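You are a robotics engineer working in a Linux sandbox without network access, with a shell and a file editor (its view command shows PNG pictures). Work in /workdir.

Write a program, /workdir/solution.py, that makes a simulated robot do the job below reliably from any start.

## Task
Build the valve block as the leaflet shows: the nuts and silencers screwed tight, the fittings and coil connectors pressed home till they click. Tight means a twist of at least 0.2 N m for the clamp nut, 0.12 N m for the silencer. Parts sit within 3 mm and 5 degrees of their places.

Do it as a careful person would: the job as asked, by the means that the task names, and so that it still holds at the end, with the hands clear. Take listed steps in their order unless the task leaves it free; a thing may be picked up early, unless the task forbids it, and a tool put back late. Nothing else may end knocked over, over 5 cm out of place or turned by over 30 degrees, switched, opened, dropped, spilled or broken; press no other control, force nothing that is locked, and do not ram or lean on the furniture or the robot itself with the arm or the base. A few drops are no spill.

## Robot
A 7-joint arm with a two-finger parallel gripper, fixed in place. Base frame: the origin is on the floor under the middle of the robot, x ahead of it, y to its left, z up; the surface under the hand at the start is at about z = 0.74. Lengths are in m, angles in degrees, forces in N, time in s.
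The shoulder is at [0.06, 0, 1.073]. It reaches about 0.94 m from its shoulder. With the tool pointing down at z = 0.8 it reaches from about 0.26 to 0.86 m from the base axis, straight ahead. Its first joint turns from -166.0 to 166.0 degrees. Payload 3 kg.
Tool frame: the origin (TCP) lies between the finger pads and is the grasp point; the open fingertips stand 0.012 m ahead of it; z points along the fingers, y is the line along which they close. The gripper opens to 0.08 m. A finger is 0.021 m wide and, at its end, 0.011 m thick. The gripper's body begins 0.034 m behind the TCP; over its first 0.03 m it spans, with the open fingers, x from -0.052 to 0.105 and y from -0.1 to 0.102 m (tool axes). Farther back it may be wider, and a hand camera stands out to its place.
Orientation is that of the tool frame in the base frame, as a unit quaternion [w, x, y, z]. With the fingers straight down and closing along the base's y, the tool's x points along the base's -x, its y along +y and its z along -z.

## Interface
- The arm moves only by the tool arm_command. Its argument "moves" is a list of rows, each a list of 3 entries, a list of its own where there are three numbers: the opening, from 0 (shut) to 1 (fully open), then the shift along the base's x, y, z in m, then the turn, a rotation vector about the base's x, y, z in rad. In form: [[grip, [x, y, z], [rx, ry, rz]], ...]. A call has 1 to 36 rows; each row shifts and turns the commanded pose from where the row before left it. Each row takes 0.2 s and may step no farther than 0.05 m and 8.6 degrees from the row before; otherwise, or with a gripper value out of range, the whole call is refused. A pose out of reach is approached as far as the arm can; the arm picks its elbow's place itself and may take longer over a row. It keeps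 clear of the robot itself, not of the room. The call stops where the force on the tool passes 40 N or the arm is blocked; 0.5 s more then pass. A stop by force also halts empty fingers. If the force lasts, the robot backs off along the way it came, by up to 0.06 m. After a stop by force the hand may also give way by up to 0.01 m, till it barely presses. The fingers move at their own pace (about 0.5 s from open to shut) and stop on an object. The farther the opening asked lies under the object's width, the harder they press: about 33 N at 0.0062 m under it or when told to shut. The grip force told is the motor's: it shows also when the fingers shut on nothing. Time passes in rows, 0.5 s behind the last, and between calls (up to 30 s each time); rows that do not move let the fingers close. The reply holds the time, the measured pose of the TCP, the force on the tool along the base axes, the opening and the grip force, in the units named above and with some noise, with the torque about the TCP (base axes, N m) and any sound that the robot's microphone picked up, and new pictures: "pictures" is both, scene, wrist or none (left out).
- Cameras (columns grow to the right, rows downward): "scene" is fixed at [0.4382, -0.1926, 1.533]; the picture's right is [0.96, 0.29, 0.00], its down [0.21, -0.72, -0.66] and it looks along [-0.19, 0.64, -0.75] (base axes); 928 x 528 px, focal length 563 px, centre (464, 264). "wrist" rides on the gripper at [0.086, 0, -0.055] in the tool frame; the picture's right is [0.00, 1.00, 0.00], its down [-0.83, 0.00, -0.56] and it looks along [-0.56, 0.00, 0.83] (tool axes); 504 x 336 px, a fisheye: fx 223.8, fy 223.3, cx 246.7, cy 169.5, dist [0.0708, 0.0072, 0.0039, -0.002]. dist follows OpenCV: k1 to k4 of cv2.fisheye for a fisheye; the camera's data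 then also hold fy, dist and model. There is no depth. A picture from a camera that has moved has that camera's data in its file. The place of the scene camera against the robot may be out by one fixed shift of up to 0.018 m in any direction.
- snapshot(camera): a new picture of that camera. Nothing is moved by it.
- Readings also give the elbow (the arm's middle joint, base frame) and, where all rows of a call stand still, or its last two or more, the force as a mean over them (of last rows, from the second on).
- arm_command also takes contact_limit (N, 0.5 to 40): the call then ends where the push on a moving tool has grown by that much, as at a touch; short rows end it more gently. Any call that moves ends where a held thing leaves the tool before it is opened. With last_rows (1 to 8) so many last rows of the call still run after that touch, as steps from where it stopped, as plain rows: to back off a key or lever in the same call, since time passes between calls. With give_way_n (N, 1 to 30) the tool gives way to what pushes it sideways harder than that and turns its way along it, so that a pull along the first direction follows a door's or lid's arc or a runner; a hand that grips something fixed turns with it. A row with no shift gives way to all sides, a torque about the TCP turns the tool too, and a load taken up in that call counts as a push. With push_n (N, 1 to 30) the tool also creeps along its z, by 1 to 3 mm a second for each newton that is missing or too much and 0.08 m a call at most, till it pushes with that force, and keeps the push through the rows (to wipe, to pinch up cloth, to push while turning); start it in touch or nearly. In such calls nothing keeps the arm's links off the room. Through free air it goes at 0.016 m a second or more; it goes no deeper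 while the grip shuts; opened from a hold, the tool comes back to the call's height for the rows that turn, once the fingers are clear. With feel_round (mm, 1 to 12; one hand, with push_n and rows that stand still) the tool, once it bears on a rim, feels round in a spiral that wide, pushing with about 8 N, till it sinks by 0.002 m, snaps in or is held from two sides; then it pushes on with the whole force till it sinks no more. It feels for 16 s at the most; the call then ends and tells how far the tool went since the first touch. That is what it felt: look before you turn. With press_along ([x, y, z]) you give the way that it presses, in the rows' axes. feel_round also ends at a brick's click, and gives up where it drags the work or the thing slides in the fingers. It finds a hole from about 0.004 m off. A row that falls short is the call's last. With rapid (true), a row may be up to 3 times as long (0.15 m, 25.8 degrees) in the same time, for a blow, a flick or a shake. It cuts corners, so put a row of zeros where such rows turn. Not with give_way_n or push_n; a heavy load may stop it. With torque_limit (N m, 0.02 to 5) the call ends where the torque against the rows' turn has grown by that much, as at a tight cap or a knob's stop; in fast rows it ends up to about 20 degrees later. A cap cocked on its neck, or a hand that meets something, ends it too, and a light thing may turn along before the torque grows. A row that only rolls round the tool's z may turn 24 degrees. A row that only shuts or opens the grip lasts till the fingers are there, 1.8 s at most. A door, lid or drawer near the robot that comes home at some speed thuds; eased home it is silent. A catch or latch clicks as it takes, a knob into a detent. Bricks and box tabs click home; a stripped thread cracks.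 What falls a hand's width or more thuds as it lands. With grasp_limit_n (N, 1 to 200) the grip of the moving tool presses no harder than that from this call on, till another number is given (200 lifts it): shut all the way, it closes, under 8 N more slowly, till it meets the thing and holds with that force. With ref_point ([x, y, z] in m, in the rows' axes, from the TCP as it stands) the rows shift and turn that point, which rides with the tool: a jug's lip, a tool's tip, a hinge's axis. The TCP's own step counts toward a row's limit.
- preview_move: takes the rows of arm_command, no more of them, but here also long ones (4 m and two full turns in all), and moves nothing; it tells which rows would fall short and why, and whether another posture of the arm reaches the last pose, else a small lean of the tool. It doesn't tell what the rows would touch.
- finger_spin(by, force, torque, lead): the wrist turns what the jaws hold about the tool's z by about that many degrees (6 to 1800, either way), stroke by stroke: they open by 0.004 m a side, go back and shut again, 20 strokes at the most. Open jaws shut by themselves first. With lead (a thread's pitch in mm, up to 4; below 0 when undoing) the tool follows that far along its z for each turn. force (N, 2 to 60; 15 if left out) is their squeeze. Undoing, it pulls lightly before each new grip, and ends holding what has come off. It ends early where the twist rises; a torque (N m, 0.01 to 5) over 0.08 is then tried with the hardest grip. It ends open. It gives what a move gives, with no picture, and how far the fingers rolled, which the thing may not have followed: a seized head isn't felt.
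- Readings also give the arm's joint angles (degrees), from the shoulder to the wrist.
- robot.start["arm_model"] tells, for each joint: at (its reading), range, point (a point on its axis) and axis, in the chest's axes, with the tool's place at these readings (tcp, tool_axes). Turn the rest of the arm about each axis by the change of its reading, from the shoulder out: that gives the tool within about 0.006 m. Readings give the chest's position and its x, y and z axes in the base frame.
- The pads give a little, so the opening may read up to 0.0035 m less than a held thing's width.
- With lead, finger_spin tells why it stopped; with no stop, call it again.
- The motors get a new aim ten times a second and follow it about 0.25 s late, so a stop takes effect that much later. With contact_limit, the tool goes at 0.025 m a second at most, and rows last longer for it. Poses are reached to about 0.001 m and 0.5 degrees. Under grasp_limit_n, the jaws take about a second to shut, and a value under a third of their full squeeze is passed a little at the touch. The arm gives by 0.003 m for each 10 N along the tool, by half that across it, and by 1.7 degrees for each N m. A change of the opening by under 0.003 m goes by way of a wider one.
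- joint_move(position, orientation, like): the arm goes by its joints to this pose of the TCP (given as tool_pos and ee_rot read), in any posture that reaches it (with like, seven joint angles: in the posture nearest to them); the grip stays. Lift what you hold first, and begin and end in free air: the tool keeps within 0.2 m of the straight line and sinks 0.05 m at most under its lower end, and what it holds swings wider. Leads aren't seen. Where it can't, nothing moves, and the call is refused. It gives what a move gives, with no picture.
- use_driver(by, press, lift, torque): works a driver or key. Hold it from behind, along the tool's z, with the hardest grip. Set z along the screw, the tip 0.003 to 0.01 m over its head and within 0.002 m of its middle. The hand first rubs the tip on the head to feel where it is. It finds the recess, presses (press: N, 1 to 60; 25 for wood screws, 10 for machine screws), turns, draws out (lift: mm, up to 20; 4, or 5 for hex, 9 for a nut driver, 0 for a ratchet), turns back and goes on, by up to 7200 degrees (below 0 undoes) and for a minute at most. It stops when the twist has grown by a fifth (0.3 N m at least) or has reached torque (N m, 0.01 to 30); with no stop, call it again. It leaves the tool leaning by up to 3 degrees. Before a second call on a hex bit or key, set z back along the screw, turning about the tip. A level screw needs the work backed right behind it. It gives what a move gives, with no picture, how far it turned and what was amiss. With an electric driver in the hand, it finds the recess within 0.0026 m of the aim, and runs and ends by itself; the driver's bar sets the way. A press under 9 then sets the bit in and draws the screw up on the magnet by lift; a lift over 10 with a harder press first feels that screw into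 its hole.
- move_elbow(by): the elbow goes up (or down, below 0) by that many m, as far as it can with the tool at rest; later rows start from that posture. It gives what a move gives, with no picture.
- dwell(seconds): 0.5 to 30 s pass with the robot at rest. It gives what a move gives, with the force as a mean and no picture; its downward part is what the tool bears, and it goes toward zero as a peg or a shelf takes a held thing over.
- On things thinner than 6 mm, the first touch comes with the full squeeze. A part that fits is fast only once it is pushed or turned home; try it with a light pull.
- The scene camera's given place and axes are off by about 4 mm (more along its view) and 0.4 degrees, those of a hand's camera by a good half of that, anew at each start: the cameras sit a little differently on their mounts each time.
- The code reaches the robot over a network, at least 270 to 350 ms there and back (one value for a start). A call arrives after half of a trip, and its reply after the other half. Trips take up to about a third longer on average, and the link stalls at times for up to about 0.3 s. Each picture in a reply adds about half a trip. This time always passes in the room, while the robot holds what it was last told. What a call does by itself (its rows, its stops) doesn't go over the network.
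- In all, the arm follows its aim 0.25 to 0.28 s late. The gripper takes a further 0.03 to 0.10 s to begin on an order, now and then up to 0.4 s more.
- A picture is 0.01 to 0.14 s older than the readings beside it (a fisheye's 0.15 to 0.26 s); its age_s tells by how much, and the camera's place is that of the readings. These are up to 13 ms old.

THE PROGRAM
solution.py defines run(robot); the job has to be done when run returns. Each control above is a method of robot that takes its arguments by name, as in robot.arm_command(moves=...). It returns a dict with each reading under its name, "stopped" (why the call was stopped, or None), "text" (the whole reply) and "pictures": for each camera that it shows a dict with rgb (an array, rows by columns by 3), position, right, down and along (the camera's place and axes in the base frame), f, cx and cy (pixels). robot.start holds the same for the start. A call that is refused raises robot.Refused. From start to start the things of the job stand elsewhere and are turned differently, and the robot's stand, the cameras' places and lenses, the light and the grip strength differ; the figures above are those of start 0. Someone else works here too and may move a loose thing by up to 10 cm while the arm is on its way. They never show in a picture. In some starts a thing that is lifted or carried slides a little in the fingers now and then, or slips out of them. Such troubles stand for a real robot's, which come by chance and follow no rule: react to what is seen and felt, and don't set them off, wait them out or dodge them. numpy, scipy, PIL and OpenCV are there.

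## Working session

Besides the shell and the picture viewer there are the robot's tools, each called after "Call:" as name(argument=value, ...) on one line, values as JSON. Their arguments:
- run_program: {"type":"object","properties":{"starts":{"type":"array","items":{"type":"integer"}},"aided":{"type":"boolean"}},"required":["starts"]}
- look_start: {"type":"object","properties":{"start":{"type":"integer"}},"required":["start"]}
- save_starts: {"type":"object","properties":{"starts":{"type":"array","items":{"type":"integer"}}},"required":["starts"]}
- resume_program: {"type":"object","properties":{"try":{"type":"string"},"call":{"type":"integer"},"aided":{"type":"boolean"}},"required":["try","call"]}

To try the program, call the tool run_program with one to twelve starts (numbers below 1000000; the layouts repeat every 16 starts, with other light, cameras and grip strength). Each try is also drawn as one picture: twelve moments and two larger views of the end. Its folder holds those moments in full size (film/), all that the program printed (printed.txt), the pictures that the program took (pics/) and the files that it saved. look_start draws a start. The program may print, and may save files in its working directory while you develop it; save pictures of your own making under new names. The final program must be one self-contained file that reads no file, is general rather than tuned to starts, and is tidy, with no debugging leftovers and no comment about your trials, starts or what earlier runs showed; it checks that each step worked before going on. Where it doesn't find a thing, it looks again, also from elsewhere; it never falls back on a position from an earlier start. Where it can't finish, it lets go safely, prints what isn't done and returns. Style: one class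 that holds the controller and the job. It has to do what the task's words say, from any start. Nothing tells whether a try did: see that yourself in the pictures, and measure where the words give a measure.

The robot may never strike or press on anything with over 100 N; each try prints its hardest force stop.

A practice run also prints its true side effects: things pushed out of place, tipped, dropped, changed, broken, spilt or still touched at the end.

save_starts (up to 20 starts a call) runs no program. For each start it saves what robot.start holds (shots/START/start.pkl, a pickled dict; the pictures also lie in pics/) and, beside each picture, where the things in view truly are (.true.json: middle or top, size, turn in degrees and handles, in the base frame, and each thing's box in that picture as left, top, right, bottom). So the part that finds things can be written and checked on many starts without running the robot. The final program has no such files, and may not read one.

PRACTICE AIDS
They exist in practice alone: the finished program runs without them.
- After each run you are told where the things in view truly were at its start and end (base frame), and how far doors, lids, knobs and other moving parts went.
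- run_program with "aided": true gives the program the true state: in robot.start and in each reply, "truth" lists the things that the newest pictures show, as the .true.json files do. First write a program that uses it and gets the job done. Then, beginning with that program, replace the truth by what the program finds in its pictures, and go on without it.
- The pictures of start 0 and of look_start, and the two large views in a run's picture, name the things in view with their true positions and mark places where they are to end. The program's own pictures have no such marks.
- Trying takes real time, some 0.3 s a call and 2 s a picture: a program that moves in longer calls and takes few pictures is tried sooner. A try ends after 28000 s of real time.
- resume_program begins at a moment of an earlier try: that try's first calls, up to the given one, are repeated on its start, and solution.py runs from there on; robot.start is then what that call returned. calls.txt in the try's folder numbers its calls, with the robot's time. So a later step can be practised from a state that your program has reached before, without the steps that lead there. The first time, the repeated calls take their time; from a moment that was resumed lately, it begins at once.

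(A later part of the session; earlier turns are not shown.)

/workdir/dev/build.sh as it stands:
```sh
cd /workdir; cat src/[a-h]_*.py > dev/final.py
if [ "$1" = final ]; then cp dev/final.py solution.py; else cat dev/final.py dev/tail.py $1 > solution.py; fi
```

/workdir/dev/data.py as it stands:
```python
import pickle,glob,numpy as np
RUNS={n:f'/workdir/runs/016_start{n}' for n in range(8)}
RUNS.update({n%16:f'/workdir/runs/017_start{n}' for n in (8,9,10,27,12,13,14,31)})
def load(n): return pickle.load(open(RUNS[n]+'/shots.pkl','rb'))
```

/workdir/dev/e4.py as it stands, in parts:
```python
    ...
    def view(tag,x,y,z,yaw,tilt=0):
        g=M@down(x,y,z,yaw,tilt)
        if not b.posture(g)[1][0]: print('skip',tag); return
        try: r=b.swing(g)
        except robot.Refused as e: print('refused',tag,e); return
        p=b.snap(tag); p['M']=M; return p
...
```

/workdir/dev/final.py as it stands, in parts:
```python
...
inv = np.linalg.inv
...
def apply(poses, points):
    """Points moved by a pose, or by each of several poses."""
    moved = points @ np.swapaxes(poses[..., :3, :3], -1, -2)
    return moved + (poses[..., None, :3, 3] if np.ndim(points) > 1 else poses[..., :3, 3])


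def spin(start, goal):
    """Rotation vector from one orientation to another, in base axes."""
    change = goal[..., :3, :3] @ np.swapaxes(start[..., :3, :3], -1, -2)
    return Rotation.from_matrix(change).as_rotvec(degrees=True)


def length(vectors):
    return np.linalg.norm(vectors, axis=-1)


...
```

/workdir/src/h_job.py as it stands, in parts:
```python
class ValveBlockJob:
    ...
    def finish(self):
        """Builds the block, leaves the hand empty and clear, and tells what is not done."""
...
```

```bash
cd /workdir; sed -n 290,560p src/h_job.py; cat dev/p1.py; cat dev/p2.py; ls dev
```

```text
            match = identify(part.shape, part.pose, views, self.chance)
        if match.quality < part.shape.doubt or match.seen < 0.4:
            raise RuntimeError(f'the {part.name} is not where it was')
        part.pose = match.pose

    # Choosing what to do

    def open_seats(self, part):
        return [seat for seat in self.seats if seat.name == part.name and not seat.part]

    def seat_poses(self, part):
        places = np.array([seat.place for seat in self.open_seats(part)])
        return (self.manifold.pose @ places[:, None] @ part.kind.twins).reshape(-1, 4, 4)

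    def plan_seating(self, part, pose, ground):
        plan = plan_move(self.arm, ground, part, pose, self.seat_poses(part), lean=part.kind.lean)
        plan.seats = True
        return plan

    def plan_parking(self, part, ground):
        plan = plan_move(self.arm, ground, part, part.pose, *parking_places(self.arm, ground, self.table, part))
        plan.seats, plan.cost = False, plan.cost + 12
        return plan

    def plan(self, part, *left_out):
        """How to take a part: straight to its seat if it is due and that goes well, else to an open place."""
        ground, plans = self.ground(part, *left_out), []
        if self.open_seats(part)[0].step == self.step and part.misfits % 2 == 0:
            plans.append(self.plan_seating(part, part.pose, ground))
        if not plans or plans[0].cost > 22:
            plans.append(self.plan_parking(part, ground))
        return min(plans, key=lambda plan: plan.cost)

    def will_be_shut_in(self, part):
        """Whether the parts of the present step, once seated, would keep the hand from a later one."""
        if self.open_seats(part)[0].step <= self.step or length(part.pose[:2, 3] - self.manifold.pose[:2, 3]) > 260:
            return False
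        ground = self.ground(*self.loose_parts(), step=self.step)
        return plan_move(self.arm, ground, part, part.pose).cost > 14

    def choose(self):
        """The part to move next: the easiest that is due, or else a neighbour that is in the way of one."""
        due = [part for part in self.loose_parts() if self.open_seats(part)[0].step == self.step]
        if not due:
            raise RuntimeError('a part is missing')
        best = min((self.plan(part) for part in due), key=lambda plan: plan.cost)
        if best.cost < np.inf:
            return best
        for part, other in product(due, self.loose_parts()):
            near = length(apply(part.pose, part.shape.corners) - other.pose[:3, 3]).min() < 130
            if near and other is not part and self.plan(part, other).cost < np.inf:
                plan = self.plan(other)
                if plan.cost < np.inf:
                    return plan
        raise RuntimeError(f'no way to take hold of the {due[0].name}')

    # Handling parts

    def pick(self, plan):
        """Takes a part as planned, aiming by a last picture."""
        part = plan.part
        self.go(plan.start @ plan.grasp, 30, plan.opening)
        part.pose = plan.start
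        if not self.refit(part, [self.look()]) or length(part.pose[:3, 3] - plan.start[:3, 3]) > 6:
            raise RuntimeError(f'the {part.name} is not where it was')
        self.glide(shift(z=24) @ part.pose @ plan.grasp, 25)
        self.creep(part.pose @ plan.grasp)
        self.width = plan.width
        self.grip(0)
        if not -4.5 < 1000 * self.now['width'] - plan.width < 2:
            self.grip(plan.opening)
            raise RuntimeError(f'the fingers did not close squarely on the {part.name}')
        error = inv(part.pose @ plan.grasp) @ self.tool
        self.held, self.grasp = part, plan.grasp @ shift(error[0, 3], 0, error[2, 3])
        self.glide(shift(z=12) @ self.aim, 25)

    def park(self):
        """Sets the held part down at an open place from which it can be taken well."""
        part, ground = self.held, self.ground()
        places, costs = parking_places(self.arm, ground, self.table, part)
        costs += rate(self.arm, ground, (places @ self.grasp)[None], [releasing_hand(self.width)])[0]
        later, options = self.ground(step=self.open_seats(part)[0].step - 1), []
        for index in np.argsort(costs)[:10]:
            if costs[index] < min(options, default=(np.inf,))[0] - 6:
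                options.append((costs[index] + min(self.plan_seating(part, places[index], later).cost, 30), index))
        if not options:
            raise RuntimeError(f'no place to set the {part.name} down')
        place = places[min(options)[1]]
        self.go(place @ self.grasp, 20)
        self.refit_held(self.look())
        self.glide(shift(z=6) @ place @ self.grasp, 25, contact_limit=3)
        self.glide(shift(z=-3) @ place @ self.grasp, 6, contact_limit=2)
        self.let_go()
        part.pose, part.misfits = place, part.misfits + part.misfits % 2

    def holds_fast(self):
        """Tries the held part with a light pull."""
        self.glide(shift(z=0.3 * self.feel() + 1.8) @ self.aim, 5)
        fast = self.feel() < -2.5
        self.glide(shift(z=-1.8) @ self.aim, 5)
        return fast

    def press_home(self, target):
        """Lowers the held part into its seat and presses it; returns whether it went in."""
        kind, self.clicked = self.held.kind, False
        if not self.glide(shift(z=kind.entry + 3) @ target, 15, contact_limit=4):
            self.glide(shift(z=-3) @ target, 10, contact_limit=4)
        for feeling in {}, {'feel_round': 3}:
            self.glide(self.aim, least_rows=5, push_n=kind.push, press_along=[0, 0, -1], **feeling)
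            if self.tool[2, 3] - target[2, 3] < kind.rest + 2.2:
                return not kind.clicks or self.clicked or self.holds_fast()
        return False

    def insert(self):
        """Carries the held part to a seat and presses it in."""
        part, poses = self.held, self.seat_poses(self.held)
        costs = rate(self.arm, self.ground(), (poses @ self.grasp)[None], [releasing_hand(self.width)])[0]
        if costs.min() == np.inf:
            return self.park()
        seat = self.open_seats(part)[costs.argmin() // len(part.kind.twins)]
        place = inv(self.manifold.pose) @ poses[costs.argmin()]
        self.go(self.manifold.pose @ place @ self.grasp, max(95 - place[2, 3], 35))
        for attempt in range(4):
            view = self.look()
            self.refit_manifold(view)
            self.refit_held(view)
            target = self.manifold.pose @ place @ self.grasp
            if attempt and self.press_home(target):
                seat.part, seat.done, part.seat = part, not part.kind.thread, seat
                return self.let_go()
            self.glide(shift(z=part.kind.entry + 14) @ target, 40, 20)
        part.misfits += 1
        raise RuntimeError(f'the {part.name} does not go in')

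    def check_seated(self, seat, views):
        """Frees a seat whose part is not seen in it."""
        part = seat.part
        self.expect(views, part)
        lift = 0 if seat.done else part.kind.rest * (1 - min(seat.turned / part.kind.thread.run, 1))
        match = settle(part.shape, shift(z=lift) @ part.pose[None], views, np.r_[0.5, 0.5, 0.7, 0, 0, 0.5], self.chance)
        if match.seen > 0.3 and match.quality < 0.7 * part.shape.doubt:
            seat.part, seat.done, seat.turned, part.seat = None, False, 0.0, None
            raise RuntimeError(f'the {part.name} is not in its seat')

    def screwing_arc(self, seat, width):
        """The tool pose from which the hand can roll farthest round a seat, and how far that is."""
        over = self.manifold.pose @ seat.place @ down(0, 0, seat.part.kind.thread.height, 0)
        ground, tools = self.ground(seat.part), over @ turn(Z, [0, 120, 240])
        joints, costs = postures(self.arm, ground, tools)
        off_middle = joints[costs.argmin(), 6] - self.arm.limits[6].mean()
        tools = tools[costs.argmin()] @ turn(Z, np.arange(-140, 141, 4) - off_middle)
        ends = np.flatnonzero(np.diff(np.r_[0, room(ground, tools, releasing_hand(width)) > 1, 0])).reshape(-1, 2)
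        if not len(ends):
            raise RuntimeError(f'no room to turn the {seat.name}')
        first, beyond = max(ends, key=np.ptp)
        spare = max(beyond - first - 60, 0) // 2
        return tools[first + spare], 4 * (beyond - first - 1 - 2 * spare)

    def screw(self, seat):
        """Turns a part stroke by stroke till it seats, then on in small steps till the twist is enough."""
        thread, self.width = seat.part.kind.thread, seat.part.kind.widths[0]
        self.go(self.screwing_arc(seat, self.width)[0], 30, self.width + 12)
        view = self.look()
        self.refit_manifold(view)
        self.check_seated(seat, [view])
        start, span = self.screwing_arc(seat, self.width)
        self.creep(start)
        while seat.turned < 2 * thread.run:
            self.grip(0)
            if not -4.5 < 1000 * self.now['width'] - self.width < 2:
                self.let_go()
                raise RuntimeError(f'the fingers did not close squarely on the {seat.name}')
            rolled, twist = 0.0, 0.0
            while rolled < span - 3 and twist < thread.aim:
                if twist > 0.05:
                    stride = min(span - rolled, np.clip(100 * (thread.aim - twist), 4, 12))
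                    self.glide(self.aim @ turn(Z, stride), turning=15)
                    twist = self.twist()
                elif self.roll(span - rolled, 0.6 * thread.needed + 0.02):
                    twist = self.twist()
                rolled = (spin(self.tool, start)[2] + 10) % 360 - 10
            seat.turned += rolled
            if twist > thread.needed + 0.035:
                seat.done = True
                return self.let_go()
            self.grip(self.width + RELEASE_GAP)
            self.roll(-rolled, back_to=start)
        self.let_go()
        raise RuntimeError(f'the {seat.name} does not come tight')

    def roll(self, degrees, torque=None, back_to=None):
        """Rolls the tool about its own axis: pressing lightly up to a torque, or empty back to a pose."""
        rows = int(np.ceil(abs(degrees) / (16 if torque else 23)))
        way = np.zeros(3) if back_to is None else back_to[:3, 3] - self.aim[:3, 3]
        row = [self.opening / 80, (way / rows / 1000).tolist(), (self.aim[:3, 2] * np.radians(degrees / rows)).tolist()]
        limits = {'push_n': 3, 'torque_limit': torque} if torque else {}
        stopped = self.call('arm_command', moves=[row] * rows, **limits)
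        self.aim = self.tool if stopped else shift(*way) @ self.aim @ turn(Z, degrees)
        if torque and not stopped:
            self.aim[2, 3] = self.tool[2, 3] - 0.9
        return bool(stopped)

    # The job

    def move(self, plan):
        """Inspects a part, plans again by what is seen, and takes it to its seat or to an open place."""
        part = plan.part
        self.inspect(part, plan.start @ plan.grasp, plan.opening)
        plan = self.plan(part)
        if plan.cost < np.inf:
            self.pick(plan)
            self.insert() if plan.seats else self.park()

    def advance(self):
        """Does the next piece of work."""
        waiting = [seat for seat in self.seats if not seat.done]
        loose = [seat for seat in waiting if seat.part]
        if self.held:
            due = self.open_seats(self.held)[0].step == self.step and self.held.misfits % 2 == 0
            self.insert() if due else self.park()
        elif loose:
            self.screw(loose[0])
        elif waiting[0].step > self.step:
            self.step = waiting[0].step
            for part in self.loose_parts():
                if self.will_be_shut_in(part):
                    plan = self.plan(part)
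                    if plan.cost < np.inf:
                        self.move(plan)
        else:
            self.move(self.choose())

    def build(self):
        self.come_over_table()
        self.get_bearings()
        mishaps, confused = 0, False
        for _ in range(80):
            try:
                if confused:
                    self.glide(shift(z=20) @ self.aim, 30)
                    self.survey(self.overview(1.0))
                    confused = False
                if all(seat.done for seat in self.seats):
                    return
                self.advance()
            except RuntimeError as mishap:
                print(f'{mishap}; looking again')
                mishaps, confused = mishaps + 1, True
                if mishaps > 10:
                    raise

    def finish(self):
        """Builds the block, leaves the hand empty and clear, and tells what is not done."""
        try:
            self.build()
        except RuntimeError as mishap:
            print(f'Giving up: {mishap}')
        try:
            if self.held:
                self.park()
            self.glide(raised(self.aim, 180))
        except RuntimeError as mishap:
            print(f'While drawing back: {mishap}')
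        missing = [seat.name for seat in self.seats if not seat.done]
        print('Not done: ' + ', '.join(missing) if missing else 'The valve block is built.')


def run(robot):
    ValveBlockJob(robot).finish()
import sys,pickle,time; sys.path.insert(0,'/workdir/dev')
from final import *
import final
W={**pickle.load(open('w0.pkl','rb')),**pickle.load(open('w1.pkl','rb'))}
SH=make_shapes(); final.make_shapes=lambda:SH
class Sim(ValveBlockJob):
    def where(s,P): return (inv(s.manifold.pose)@P)[:3,3].round().astype(int).tolist()
    def glide(s,goal,*a,**k): s.aim=goal; s.now=dict(s.now,**{'joint angles':solve(s.arm,goal[None],s.joints)[0][0]}); return False
    def swing(s,goal,j): s.aim=goal; s.now=dict(s.now,**{'joint angles':j}); s.log.append(f'^{goal[2,3]:.0f}')
    tool=property(lambda s:s.aim if hasattr(s,'aim') else tool_pose(s.now))
    def look(s): return None
    def refit(s,*a): return True
    def refit_held(s,v): pass
    def check_seated(s,*a): pass
    def inspect(s,part,tool,opening): s.go(tool, max(100 - tool[2, 3], 60), opening)
    def grip(s,o): s.opening=o; s.now=dict(s.now,width=(o or s.width)/1000)
    def press_home(s,t): s.log.append(f'put l{np.degrees(np.arccos(-t[2,2].clip(-1,1))):.0f} r{room(s.ground(),t[None],releasing_hand(s.width))[0]}'); return True
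    def pick(s,p):
        t=p.start@p.grasp; s.log.append(f'\n  {p.part.name} {s.where(p.start)} c{p.cost:.1f} w{p.width:.0f}+{p.opening-p.width:.0f} l{np.degrees(np.arccos(-t[2,2].clip(-1,1))):.0f} r{room(s.ground(p.part),t[None],hand_points(round(p.width),round(p.opening)))[0]}'+('' if p.seats else ' PARK')+f' q{postures(s.arm,s.ground(),t[None])[0][0][2:6].round()}'); s.worst.append((round(p.cost),p.part.name,'' if p.seats else 'PARK')); super().pick(p)
    def park(s): part=s.held; super().park(); s.log.append(f'parked {s.where(part.pose)} {part.pose[2,2]:.1f}')
    def screw(s,seat):
        st,span=s.screwing_arc(seat,seat.part.kind.widths[0]); s.go(st,30); s.glide(st@turn(Z,span*0)); s.log.append(f'span {span}'); seat.done=True
for n in eval(sys.argv[1]):
    j=Sim(Record(start=pickle.load(open(f'../shots/{n}/start.pkl','rb')))); j.table,th=W[n]; j.log=[]; j.worst=[]; t0=time.time()
    for nm,P,q in th:
        t=[t for t in j.things if t.name==nm and t.pose is None][0]
        if P[2,2]<-.9 and nm=='fitting': P=shift(*P[:2,3])
        if nm=='clamp bar' and P[2,2]<.5: P=shift(*P[:2,3],0)@level_axes(P)
        t.pose=P
    g=j.table.pose@down(0,115,215,90); j.swing(g,postures(j.arm,j.ground(),g[None])[0][0])
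    try:
        for k in range(60):
            if all(s.done for s in j.seats): break
            j.advance()
    except RuntimeError as e: j.log.append(f'FAIL {e}'); j.worst.append((99,str(e)))
    print(n,f'{time.time()-t0:.0f}s',*(j.log if len(sys.argv)>2 else [[w for w in j.worst if w[0]>7],'maxz',max(int(x[1:]) for x in j.log[2:] if x[0]=='^')]),flush=True)
import sys; n=int(sys.argv[1]); name=sys.argv[2]; sys.argv=['','[]']
from p1 import *
j=Sim(Record(start=pickle.load(open(f'../shots/{n}/start.pkl','rb')))); j.table,th=W[n]
for nm,P,q in th: [t for t in j.things if t.name==nm and t.pose is None][0].pose=P
for part in [t for t in j.things if t.name==name]:
    print(name,j.where(part.pose),spin(j.manifold.pose,part.pose).round(),'shoulder',j.where(shift(*j.arm.pivots[0])))
    g=j.ground(part); k=part.kind; rows=[]
    for i in np.flatnonzero(k.costs<4):
        for st in part.pose@k.twins:
            t=st@k.grasps[i]
            if t[2,2]<-.45:
                r=room(g,t[None],hand_points(round(k.widths[i]),round(k.openings[i])))[0]
                if r: rows.append((i,t,r))
    print(len(rows),'with room')
    if rows:
        T=np.array([r[1] for r in rows]); q,st=postures(j.arm,T); q2,st2=postures(j.arm,raised(T,140)); w=room(g,links(j.arm,q)[:,5],j.arm.wrist)
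        for a in np.argsort([k.costs[r[0]]+ROOM_COSTS[r[2]]+min(s,50) for r,s in zip(rows,st)])[:10]:
            i,t,r=rows[a]; print(k.widths[i],k.costs[i],'lean',np.degrees(np.arccos(-t[2,2])).round(),'room',r,'wrist',w[a],q[a].round(),st[a].round(1),st2[a].round(1),fits_in_hand(part,i))
    print(vars(plan_move(j.arm,g,part,part.pose)).get('cost'))
ab.sh
base.py
build.sh
calib.pkl
cam.py
core.py
data.py
e1.py
e2.py
e3.py
e4.py
final.py
fit0.py
layouts.pkl
layouts.py
lib.py
old_solution.py
p1.py
p2.py
px.npy
sheet.py
t1.py
t2.py
t3.py
t4.py
t5.py
t6.py
t7.py
t8.py
t9.py
tail.py
u1.py
u2.py
u3.py
u4.py
u5.py
w0.pkl
w1.pkl
worlds.pkl
x0.pkl
x1.pkl
```

View /workdir/start0/pics/000_scene.png

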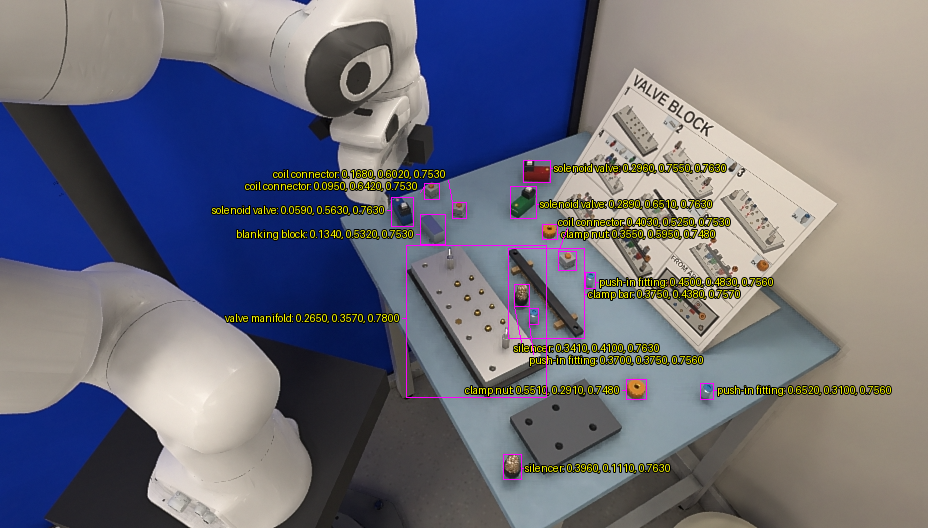

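```bash
cd /workdir; cat dev/core.py | head -150; cat dev/lib.py; cat dev/layouts.py; ls runs; ls runs/017*; cat shots/0/pics/*.true.json | head -60
```

```text
import numpy as np, pickle, time, os, cv2
from scipy.spatial.transform import Rotation
X, Y, Z = np.eye(3)
def shift(x=0.0, y=0.0, z=0.0):
    pose = np.eye(4); pose[:3, 3] = x, y, z
    return pose
def turn(axis, degrees):
    pose = np.eye(4); pose[:3, :3] = Rotation.from_rotvec(np.multiply(axis, degrees), degrees=True).as_matrix()
    return pose
def apply(pose, points):
    return points @ pose[:3, :3].T + pose[:3, 3]
inv = np.linalg.inv
DOWN = np.diag([-1.0, 1, -1, 1])
def down(x, y, z, yaw, tilt=0):
    return shift(x, y, z) @ turn(Z, yaw) @ DOWN @ turn(Y, tilt)

class Core:
    def __init__(self, robot):
        self.robot = robot
        self.now = robot.start
        self.aim = self.tool
        self.opening = self.now['width'] * 1000
        model = robot.start['arm_model']
        chest = np.array(robot.start['chest position']) * 1000
        self.rest = np.array(model['at']); self.limits = np.array(model['range'])
        self.pivots = np.array(model['point']) * 1000 + chest
        self.axes = np.array(model['axis']); self.axes /= np.linalg.norm(self.axes, axis=1, keepdims=True)
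        self.rest_tool = self.tool
        self.shots = []; self.truth = robot.start.get('truth'); self.loud = False
    @property
    def tool(self):
        pose = shift(*np.multiply(self.now['tool_pos'], 1000))
        pose[:3, :3] = Rotation.from_quat(self.now['ee_rot'], scalar_first=True).as_matrix()
        return pose
    def links(self, q):
        pose = np.tile(np.eye(4), (len(q), 1, 1)); out = []
        for j in range(7):
            step = np.tile(np.eye(4), (len(q), 1, 1))
            step[:, :3, :3] = Rotation.from_rotvec(np.outer(q[:, j] - self.rest[j], self.axes[j]), degrees=True).as_matrix()
            step[:, :3, 3] = self.pivots[j] - step[:, :3, :3] @ self.pivots[j]
            pose = pose @ step; out.append(pose)
        return np.stack(out, 1)
    def posture(self, poses):
        poses = np.reshape(poses, (-1, 4, 4))
        wrist = poses[:, :3, 3] - 200 * poses[:, :3, 2] - self.pivots[0]
        azimuth = np.degrees(np.arctan2(wrist[:, 1], wrist[:, 0]))
        yaw = np.degrees(np.arctan2(poses[:, 1, 1] * 0 - poses[:, 0, 1] - poses[:, 1, 0], poses[:, 1, 1] - poses[:, 0, 0]))
        q = np.tile([0.0, 15, 0, 120, 0, 45, 0], (len(poses), 1)); q[:, 0] = azimuth; q[:, 6] = azimuth - yaw
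        free = [0, 1, 3, 4, 5, 6]
        for _ in range(25):
            links = self.links(q); tool = links[:, 6] @ self.rest_tool
            miss = np.c_[poses[:, :3, 3] - tool[:, :3, 3], 300 * Rotation.from_matrix(poses[:, :3, :3] @ tool[:, :3, :3].transpose(0, 2, 1)).as_rotvec()]
            axes = np.einsum('njab,jb->nja', links[..., :3, :3], self.axes)
            pivots = np.einsum('njab,jb->nja', links[..., :3, :3], self.pivots) + links[..., :3, 3]
            J = np.concatenate([np.cross(axes, tool[:, None, :3, 3] - pivots), 300 * axes], 2)[:, free]
            step = np.linalg.solve(J @ J.transpose(0, 2, 1) + 100 * np.eye(6), J @ miss[..., None])[..., 0]
            q[:, free] += np.degrees(step / np.maximum(1, abs(step).max(1, keepdims=True) / 0.4))
            q[:, :6] = q[:, :6].clip(*self.limits[:6].T)
        middle = self.limits[6].mean()
        q[:, 6] = (q[:, 6] - middle + 180) % 360 - 180 + middle
        return q, np.linalg.norm(miss, axis=1) < 1
    def call(self, name, say=False, **args):
        reply = getattr(self.robot, name)(**args)
        if 'tool_pos' in reply: self.now = reply
        if reply.get('truth'): self.truth = reply['truth']
        if say or self.loud or reply.get('stopped'):
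            print('##', name, {a: b for a, b in args.items() if a not in ('moves', 'position', 'orientation', 'like')}, ' | '.join(l.replace("the force on the tool changed by as much as was asked; the commanded pose now lies on the row's line, as far along as the tool got", 'TOUCH') for l in reply['text'].split('\n') if not l.startswith(('chest', 'elbow', 'pictures', 'joints allow', 'stops so', 'joint angles', 'ee_rot'))))
        return reply
    def follow(self, poses, **limits):
        for first in range(0, len(poses), 36):
            begin = self.aim; rows = []
            for pose in poses[first:first + 36]:
                rows.append([float(np.clip(self.opening / 80, 0, 1)), ((pose[:3, 3] - self.aim[:3, 3]) / 1000).tolist(), Rotation.from_matrix(pose[:3, :3] @ self.aim[:3, :3].T).as_rotvec().tolist()])
                self.aim = pose
            reply = self.call('arm_command', moves=rows, **limits)
            if reply['stopped'] or 'push_n' in limits:
                if 'contact_limit' in limits or 'push_n' in limits:
                    way = self.aim[:3, 3] - begin[:3, 3] if 'contact_limit' in limits else self.aim[:3, 2]
                    way = way / np.linalg.norm(way)
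                    self.aim = shift(*way * (way @ (self.tool[:3, 3] - self.aim[:3, 3]))) @ self.aim
                    if 'torque_limit' in limits: self.aim[:3, :3] = self.tool[:3, :3]
                else: self.aim = self.tool
            if reply['stopped']: break
        return reply
    def glide(self, goal, speed=150, rate=40, **limits):
        spin = Rotation.from_matrix(goal[:3, :3] @ self.aim[:3, :3].T).as_rotvec(degrees=True)
        way = goal[:3, 3] - self.aim[:3, 3]
        n = int(np.ceil(max(np.linalg.norm(way) / speed, np.linalg.norm(spin) / rate, 0.01) / 0.2))
        poses = []
        for s in np.arange(1, n + 1) / n:
            pose = turn(spin, s) @ self.aim; pose[:3, 3] = self.aim[:3, 3] + s * way; poses.append(pose)
        return self.follow(poses, **limits)
    def travel(self, goal, **k):
        q, ok = self.posture([self.aim, goal]); way = goal[:3, 3] - self.aim[:3, 3]
        n = int(np.ceil(max(np.linalg.norm(way) / 28, abs(q[1] - q[0]).max() / 5, abs((q[1] - q[0])[0] - (q[1] - q[0])[6]) / 5, 1)))
        s = (1 - np.cos(np.pi * np.arange(1, n + 1) / n)) / 2
        poses = self.links(q[0] + s[:, None] * (q[1] - q[0]))[:, 6] @ self.rest_tool
        poses[:, :3, 3] = self.aim[:3, 3] + s[:, None] * way; poses[-1] = goal
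        return self.follow(list(poses), **k)
    def swing(self, goal):
        q, ok = self.posture(goal); assert ok[0]
        r = self.call('joint_move', position=(goal[:3, 3] / 1000).tolist(), orientation=Rotation.from_matrix(goal[:3, :3]).as_quat(scalar_first=True).tolist(), like=q[0].tolist())
        self.aim = self.tool if r['stopped'] else goal
        return r
    def grip(self, mm, rows=1, **k):
        self.opening = mm
        return self.follow([self.aim] * rows, **k)
    def snap(self, tag, cam='wrist'):
        r = self.call('snapshot', camera=cam); pic = dict(r['pictures'][cam])
        pic.update(tag=tag, cam=cam, tool=self.tool, width=self.now['width'], truth=r.get('truth'), q=self.now['joint angles'], t=self.now['t'])
        self.shots.append(pic); return pic
    def save(self): pickle.dump(self.shots, open('shots.pkl', 'wb'))
    def things(self, name): return [t for t in self.truth if t['name'] == name]
    def err(self): return (self.tool[:3, 3] - self.aim[:3, 3]).round(1)
    def tell(self, name):
        self.snap(name); print('   ', name, [(t['centre'], t['yaw'], t['tilt']) for t in self.things(name) if np.linalg.norm(np.multiply(t['centre'][:2], 1000) - self.tool[:2, 3]) < 30])
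    def up(self, z, **k): return self.glide(shift(z=z - self.aim[2, 3]) @ self.aim, **k)
import sys,pickle,glob,time; sys.path.insert(0,'/workdir/dev')
from data import *
def src(*names):
    g=globals()
    for n in names: exec(compile(open(f'/workdir/src/{n}.py').read(),f'/workdir/src/{n}.py','exec'),g)
    return {k:v for k,v in g.items() if not k.startswith("__")}
def low(T):
    T=T.copy(); T[2,3]-=740; return T
def sheet(ims,cols,name='/workdir/pics/s.png'):
    ims=list(ims)
    while len(ims)%cols: ims.append(ims[0]*0)
    cv2.imwrite(name,np.vstack([np.hstack(ims[k:k+cols]) for k in range(0,len(ims),cols)]))
import json,glob,numpy as np,cv2,pickle
def Rz(a):
    a=np.radians(a); return np.array([[np.cos(a),-np.sin(a)],[np.sin(a),np.cos(a)]])
L={}
for i in range(16):
    T=[]
    for f in glob.glob(f'shots/{i}/pics/*.true.json')+glob.glob(f'shots/{i+16}/pics/*.true.json'):
        for t in json.load(open(f))['things']:
            if not any(u['name']==t['name'] and np.linalg.norm(np.subtract(u['centre'],t['centre']))<0.01 for u in T): T.append(t)
    m=[t for t in T if 'manifold' in t['name']]
    if m: M=np.array(m[0]['centre'][:2]); yaw=m[0]['yaw']
    else:
        h=[t for t in T if 'holder' in t['name']][0]; yaw=h['yaw']; M=np.array(h['centre'][:2])-Rz(yaw)@[0.245,0.025]
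    L[i]=dict(M=M,yaw=yaw,T=T)
pickle.dump(L,open('dev/layouts.pkl','wb'))
col={'solenoid valve':(0,0,255),'blanking block':(150,150,150),'clamp bar':(0,0,0),'clamp nut':(0,140,255),'silencer':(30,80,130),'push-in fitting':(255,100,0),'coil connector':(200,0,200),'valve manifold':(90,90,90),'parts holder':(60,60,60),'wooden rest':(0,200,200)}
ims=[]
for i,l in L.items():
    im=np.full((340,500,3),255,np.uint8); f=lambda p:(np.array(p)*[640,-640]+[250,230]).astype(np.int32)
    cv2.polylines(im,[f([[-.355,-.117],[.355,-.117],[.355,.4],[-.355,.4]])],True,(200,200,0))
    A=Rz(l['yaw']); sh=A.T@(np.array([0.06,0])-l['M']); cv2.circle(im,tuple(f(sh)),int(.8*640),(0,200,0)); cv2.circle(im,tuple(f(sh)),int(.25*640),(0,200,0))
    cv2.polylines(im,[f([[-.148,-.057],[.148,-.057],[.148,.057],[-.148,.057]])],True,(0,0,0))
    for t in l['T']:
        c=A.T@(np.array(t['centre'][:2])-l['M']); s=np.array(t['size'][:2])/2
        q=np.array([[1,1],[-1,1],[-1,-1],[1,-1]])*s@Rz(t['yaw']-l['yaw']).T+c
        cv2.polylines(im,[f(q)],True,col[t['name']],3 if t['tilt']>20 else 1)
    cv2.putText(im,f"{i} sh {sh.round(2)}",(10,330),0,.5,(0,0,0)); ims.append(im)
cv2.imwrite('pics/s.png',np.vstack([np.hstack(ims[k:k+4]) for k in range(0,16,4)]))
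003_start11
004_start0
005_start0
006_start1
008_start17
009_start17
010_start17
011_start15
012_start15
012_start31
012_start47
012_start63
013_start15
013_start31
014_start15
014_start47
014_start63
014_start79
014_start95
015_start15
015_start63
015_start79
015_start95
016_start0
016_start1
016_start2
016_start3
016_start4
016_start5
016_start6
016_start7
017_start10
017_start12
017_start13
017_start14
017_start27
017_start31
017_start8
017_start9
runs/017_start10:
calls.txt
film
film.png
pics
printed.txt
shots.pkl
solution.py

runs/017_start12:
calls.txt
film
film.png
pics
printed.txt
shots.pkl
solution.py

runs/017_start13:
calls.txt
film
film.png
pics
printed.txt
shots.pkl
solution.py

runs/017_start14:
calls.txt
film
film.png
pics
printed.txt
shots.pkl
solution.py

runs/017_start27:
calls.txt
film
film.png
pics
printed.txt
shots.pkl
solution.py

runs/017_start31:
calls.txt
film
film.png
pics
printed.txt
shots.pkl
solution.py

runs/017_start8:
calls.txt
film
film.png
pics
printed.txt
shots.pkl
solution.py

runs/017_start9:
calls.txt
film
film.png
pics
printed.txt
shots.pkl
solution.py
{"time_s": 0.0, "things": [{"name": "solenoid valve", "centre": [0.059, 0.563, 0.763], "size": [0.022, 0.056, 0.047], "yaw": -137.0, "tilt": 0, "foot_top_z": [0.74, 0.787], "box": [391, 197, 413, 226]}, {"name": "solenoid valve", "centre": [0.289, 0.651, 0.763], "size": [0.022, 0.056, 0.047], "yaw": -25.0, "tilt": 0, "foot_top_z": [0.74, 0.787], "box": [510, 186, 536, 218]}, {"name": "blanking block", "centre": [0.134, 0.532, 0.753], "size": [0.022, 0.056, 0.026], "yaw": 48.0, "tilt": 0, "foot_top_z": [0.74, 0.766], "box": [420, 214, 445, 244]}, {"name": "solenoid valve", "centre": [0.296, 0.755, 0.763], "size": [0.022, 0.056, 0.047], "yaw": 102.0, "tilt": 0, "foot_top_z": [0.74, 0.787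], "box": [523, 160, 550, 182]}, {"name": "clamp bar", "centre": [0.375, 0.438, 0.757], "size": [0.216, 0.016, 0.01], "yaw": -45.0, "tilt": 0, "foot_top_z": [0.752, 0.762], "box": [508, 248, 584, 338]}, {"name": "clamp nut", "centre": [0.355, 0.595, 0.748], "size": [0.028, 0.028, 0.016], "yaw": -15.0, "tilt": 0, "foot_top_z": [0.74, 0.756], "box": [542, 224, 557, 239]}, {"name": "clamp nut", "centre": [0.551, 0.291, 0.748], "size": [0.028, 0.028, 0.016], "yaw": 16.0, "tilt": 0, "foot_top_z": [0.74, 0.756], "box": [626, 379, 646, 399]}, {"name": "silencer", "centre": [0.341, 0.41, 0.763], "size": [0.025, 0.025, 0.047], "yaw": 138.0, "tilt": 0, "foot_top_z": [0.74, 0.787], "box": [514, 284, 529, 306]}, {"name": "silencer", "centre": [0.396, 0.111, 0.763], "size": [0.025, 0.025, 0.047], "yaw": -16.0, "tilt": 0, "foot_top_z": [0.74, 0.787], "box": [503, 454, 521, 479]}, {"name": "push-in fitting", "centre": [0.37, 0.375, 0.756], "size": [0.014, 0.014, 0.032], "yaw": 2.0, "tilt": 0, "foot_top_z": [0.74, 0.772], "box": [529, 308, 538, 324]}, {"name": "push-in fitting", "centre": [0.45, 0.483, 0.756], "size": [0.014, 0.014, 0.032], "yaw": 162.0, "tilt": 0, "foot_top_z": [0.74, 0.772], "box": [585, 272, 595, 288]}, {"name": "push-in fitting", "centre": [0.652, 0.31, 0.756], "size": [0.014, 0.014, 0.032], "yaw": -89.0, "tilt": 0, "foot_top_z": [0.74, 0.772], "box": [700, 383, 713, 399]}, {"name": "coil connector", "centre": [0.168, 0.602, 0.753], "size": [0.022, 0.022, 0.027], "yaw": 86.0, "tilt": 0, "foot_top_z": [0.74, 0.767], "box": [452, 202, 466, 218]}, {"name": "coil connector", "centre": [0.403, 0.525, 0.753], "size": [0.022, 0.022, 0.027], "yaw": 136.0, "tilt": 0, "foot_top_z": [0.74, 0.767], "box": [558, 251, 576, 270]}, {"name": "coil connector", "centre": [0.095, 0.642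, 0.753], "size": [0.022, 0.022, 0.027], "yaw": -123.0, "tilt": 0, "foot_top_z": [0.74, 0.767], "box": [424, 183, 439, 199]}, {"name": "valve manifold", "centre": [0.265, 0.357, 0.78], "size": [0.296, 0.114, 0.081], "yaw": -45.0, "tilt": 0, "foot_top_z": [0.74, 0.821], "box": [406, 245, 546, 397]}]}{"time_s": 0.0, "things": [{"name": "solenoid valve", "centre": [0.059, 0.563, 0.763], "size": [0.022, 0.056, 0.047], "yaw": -137.0, "tilt": 0, "foot_top_z": [0.74, 0.787], "box": [368, 9, 420, 57]}, {"name": "solenoid valve", "centre": [0.289, 0.651, 0.763], "size": [0.022, 0.056, 0.047], "yaw": -25.0, "tilt": 0, "foot_top_z": [0.74, 0.787], "box": [386, 149, 418, 178]}, {"name": "blanking block", "centre": [0.134, 0.532, 0.753], "size": [0.022, 0.056, 0.026], "yaw": 48.0, "tilt": 0, "foot_top_z": [0.74, 0.766], "box": [346, 58, 392, 100]}, {"name": "solenoid valve", "centre": [0.296, 0.755, 0.763], "size": [0.022, 0.056, 0.047], "yaw": 102.0, "tilt": 0, "foot_top_z": [0.74, 0.787], "box": [425, 150, 450, 179]}, {"name": "clamp bar", "centre": [0.375, 0.438, 0.757], "size": [0.216, 0.016, 0.01], "yaw": -45.0, "tilt": 0, "foot_top_z": [0.752, 0.762], "box": [255, 162, 344, 227]}, {"name": "clamp nut", "centre": [0.355, 0.595, 0.748], "size": [0.028, 0.028, 0.016], "yaw": -15.0, "tilt": 0, "foot_top_z": [0.74, 0.756], "box": [359, 179, 375, 194]}, {"name": "clamp nut", "centre": [0.551, 0.291, 0.748], "size": [0.028, 0.028, 0.016], "yaw": 16.0, "tilt": 0, "foot_top_z": [0.74, 0.756], "box": [222, 243, 234, 254]}, {"name": "silencer", "centre": [0.341, 0.41, 0.763], "size": [0.025, 0.025, 0.047], "yaw": 138.0, "tilt": 0, "foot_top_z": [0.74, 0.787], "box": [278, 178, 291, 198]}, {"name": "silencer", "centre": [0.396, 0.111, 0.763], "size": [0.025, 0.025, 0.047], "yaw": -16.0, "tilt":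 0, "foot_top_z": [0.74, 0.787], "box": [133, 197, 149, 217]}, {"name": "push-in fitting", "centre": [0.37, 0.375, 0.756], "size": [0.014, 0.014, 0.032], "yaw": 2.0, "tilt": 0, "foot_top_z": [0.74, 0.772], "box": [262, 190, 269, 204]}, {"name": "push-in fitting", "centre": [0.45, 0.483, 0.756], "size": [0.014, 0.014, 0.032], "yaw": 162.0, "tilt": 0, "foot_top_z": [0.74, 0.772], "box": [308, 217, 316, 229]}, {"name": "push-in fitting", "centre": [0.652, 0.31, 0.756], "size": [0.014, 0.014, 0.032], "yaw": -89.0, "tilt": 0, "foot_top_z": [0.74, 0.772], "box": [234, 265, 240, 277]}, {"name": "coil connector", "centre": [0.168, 0.602, 0.753], "size": [0.022, 0.022, 0.027], "yaw": 86.0, "tilt": 0, "foot_top_z": [0.74, 0.767], "box": [388, 93, 410, 111]}, {"name": "coil connector", "centre": [0.403, 0.525, 0.753], "size": [0.022, 0.022, 0.027], "yaw": 136.0, "tilt": 0, "foot_top_z": [0.74, 0.767], "box": [325, 197, 340, 213]}, {"name": "coil connector", "centre": [0.095, 0.642, 0.753], "size": [0.022, 0.022, 0.027], "yaw": -123.0, "tilt": 0, "foot_top_z": [0.74, 0.767], "box": [414, 52, 439, 76]}, {"name": "valve manifold", "centre": [0.265, 0.357, 0.78], "size": [0.296, 0.114, 0.081], "yaw": -45.0, "tilt": 0, "foot_top_z": [0.74, 0.821], "box": [183, 64, 344, 211]}]}
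```

```bash
cd /workdir; ls runs/017_start10/pics | head -8; head -c 900 runs/017_start10/calls.txt; echo; cat runs/017_start10/pics/$(ls runs/017_start10/pics | grep json | head -1); cat dev/data.py | head -40; df -h /workdir | tail -1; du -sh runs
```

```text
000_scene.json
000_scene.png
000_wrist.json
000_wrist.png
002_wrist.json
002_wrist.png
004_wrist.json
004_wrist.png
1 1.5 s arm_command
2 1.9 s snapshot
3 4.2 s joint_move
4 4.6 s snapshot
5 6.4 s joint_move
6 6.8 s snapshot
7 8.9 s joint_move
8 9.2 s snapshot
9 12.0 s joint_move
10 12.4 s snapshot
11 14.6 s joint_move
12 14.9 s snapshot
13 17.4 s joint_move
14 17.8 s snapshot
15 19.3 s joint_move
16 19.6 s snapshot
17 22.8 s joint_move
18 23.2 s snapshot
19 28.2 s joint_move
20 28.6 s snapshot
21 31.6 s joint_move
22 32.0 s snapshot
23 34.8 s joint_move
24 35.1 s snapshot
25 36.9 s arm_command
26 37.2 s snapshot
27 39.3 s joint_move
28 39.6 s snapshot
29 42.3 s joint_move
30 42.7 s snapshot
31 44.8 s joint_move
32 45.2 s snapshot
33 47.1 s joint_move
34 47.5 s snapshot
35 50.2 s joint_move
36 50.6 s snapshot
37 52.0 s arm_command
38 54.5 s joint_move
39 54.8 s snapshot
40 56.4 s arm_command
41 59.3 s arm_command
42 61.0 s arm_command
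43 62.1 s arm_command
44 62.5 s snapshot
45 63.9 s arm_command
46 6
{"position": [0.7073, -0.5502, 1.5446], "right": [0.9453, 0.3261, 0.0], "down": [0.1821, -0.528, -0.8295], "along": [-0.2705, 0.7842, -0.5585], "f": 725.3, "cx": 464.0, "cy": 264.0, "age_s": 0.049}import pickle,glob,numpy as np
RUNS={n:f'/workdir/runs/016_start{n}' for n in range(8)}
RUNS.update({n%16:f'/workdir/runs/017_start{n}' for n in (8,9,10,27,12,13,14,31)})
def load(n): return pickle.load(open(RUNS[n]+'/shots.pkl','rb'))
/dev/vda        252G  2.4G   79G   3% /
755M	runs
```

```bash
cd /workdir; cat > dev/tail.py <<'EOF'


# ---- development logging (not part of the final program) ----
import pickle as _pickle, time as _time, traceback as _traceback, sys as _sys
_Job = ValveBlockJob
def _f(v, n=1): return '[' + ' '.join(f'{x:.{n}f}' for x in np.ravel(v)) + ']'
class ValveBlockJob(_Job):
    depth, count = 0, 0
    def say(s, *a):
        if not hasattr(s, 'out'): s.out = open('log.txt', 'a')
        print(' ' * s.depth + ' '.join(map(str, a)), file=s.out, flush=True)
    def rel(s, P):
        M = s.manifold.pose if s.manifold.pose is not None else np.eye(4)
        P = inv(M) @ P
        return _f(P[:3, 3]) + f' lean {np.degrees(np.arccos(np.clip(abs(P[2,2]),0,1))):.0f}{"v" if P[2,2] < 0 else "^"} yaw {np.degrees(np.arctan2(P[1,1], P[0,1])) - 90:.1f}'
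    def call(s, control, **a):
        try: return super().call(control, **a)
        finally:
            s.count += 1; n = s.now
            m = a.get('moves'); mv = f'{len(m)}x {_f(np.sum([r[1] for r in m], 0) * 1000)} r{np.degrees(length(np.sum([r[2] for r in m], 0))):.0f} g{m[0][0] * 80:.0f}' if m else ''
            lim = ' '.join(f'{k[:5]}={v}' for k, v in a.items() if k not in ('moves', 'position', 'orientation', 'like', 'press_along'))
            extra = ' | '.join(l[:150] for l in n['text'].split('\n') if not l.startswith(('t:', 'tool_pos', 'force', 'torque', 'width', 'grasp_f', 'chest', 'elbow', 'pictures', 'joints allow', 'stops so', 'joint angles', 'ee_rot', 'stopped')))
            s.say(f'#{s.count} {n["t"]:.0f}s {control[:5]} {mv} {lim} -> {s.rel(s.tool)} F{_f(n["force"])} Tz{n["torque"][2]:.2f} w{n["width"] * 1000:.1f} g{n["grasp_force"]:.0f}', 'STOP ' + str(n['stopped'])[:45] if n['stopped'] else '', extra.replace("the force on the tool changed by as much as was asked; the commanded pose now lies on the row's line, as far along as the tool got", 'TOUCH'))
    def state(s):
        return dict(count=s.count, mount=s.mount, tool=s.tool, aim=s.aim, width=s.now['width'], q=s.now['joint angles'], step=s.step,
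                    table=s.table and vars(s.table), held=s.held and [t is s.held for t in s.things].index(True), grasp=s.grasp,
                    things=[(t.name, t.pose, t.seat and [k is t.seat for k in s.seats].index(True)) for t in s.things], done=[k.done for k in s.seats])
    def look(s):
        s.count += 1; view = super().look(); view.count = s.count
        with open('looks.pkl', 'ab') as f: _pickle.dump(s.state(), f)
        s.say(f'#{s.count} look'); return view
    def come_over_table(s):
        s.count += 1
        _pickle.dump({k: v for k, v in s.robot.start.items() if k != 'pictures'}, open('start.pkl', 'wb'))
        return super().come_over_table()
def _describe(s, x):
    if isinstance(x, Record) and hasattr(x, 'shape'): return x.name + (' ' + s.rel(x.pose) if x.pose is not None else '')
    if isinstance(x, Record) and hasattr(x, 'cost'):
        return f'plan {x.part.name} cost {x.cost:.1f} seats {x.seats}' + (f' w{x.width:.0f}/{x.opening:.0f} at {s.rel(x.start @ x.grasp)}' if x.cost < np.inf else '')
    if isinstance(x, Record) and hasattr(x, 'place'): return f'seat {x.name} {x.place[0, 3]:.0f}'
    if isinstance(x, (bool, np.bool_, float, str)): return f'{x:.3f}' if isinstance(x, float) else str(x)
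    return ''
def _wrap(name):
    def method(s, *a, **k):
        s.say(f'>{name}', *(_describe(s, x) for x in a)); s.depth += 1; t0 = _time.process_time(); r = None
        try:
            r = getattr(_Job, name)(s, *a, **k); return r
        except RuntimeError as e:
            if not hasattr(e, 'told'): e.told = True; s.say('MISHAP', e)
            raise
        finally:
            s.depth -= 1
            if name == 'survey':
                for t in s.things: s.say('   ', _describe(s, t), '' if t.pose is None else _f(apply(t.pose, t.shape.middle) + 740 * Z, 0))
            if name in ('refit_held', 'pick') and s.held: s.say('  grasp', _f(inv(s.grasp)[:3, 3]), _f(inv(s.grasp)[:3, 2], 3))
            if name in _TOLD or r is not None: s.say(f'<{name}', _describe(s, r), *(_describe(s, x) for x in a[:1] if name in _TOLD), f'cpu {_time.process_time() - t0:.1f}')
    setattr(ValveBlockJob, name, method)
_TOLD = ('inspect', 'refit', 'survey', 'get_bearings', 'move')
for _n in 'get_bearings survey inspect refit refit_held plan choose pick park holds_fast press_home insert check_seated screw twist move let_go topple check_block'.split():
    if hasattr(_Job, _n): _wrap(_n)
_settle = settle
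def settle(shape, poses, views, *a, **k):
    m = _settle(shape, poses, views, *a, **k)
    who = _sys._getframe(1)
    while who.f_code.co_name.startswith('<'): who = who.f_back
    if who.f_code.co_name != 'identify': _job.say(f'  settle q{m.quality:.2f} seen{m.seen:.2f} moved {_f(m.pose[:3, 3] - poses[0][:3, 3])} {_f(spin(poses[0], m.pose))}')
    return m
_identify = identify
def identify(shape, near, views, chance):
    m = _identify(shape, near, views, chance); _job.say(f'  identify q{m.quality:.2f} seen{m.seen:.2f}', _job.rel(m.pose)); return m
def run(robot):
    global _job
    _job = ValveBlockJob(robot)
    try: _job.finish()
    except Exception: _job.say(_traceback.format_exc()); print(_traceback.format_exc()[-600:])
    print(f't {_job.now["t"]:.0f} calls {_job.count} cpu {_time.process_time():.0f}')
EOF
sh dev/build.sh; python3 -c "import solution"
```

```text
(no output)
```

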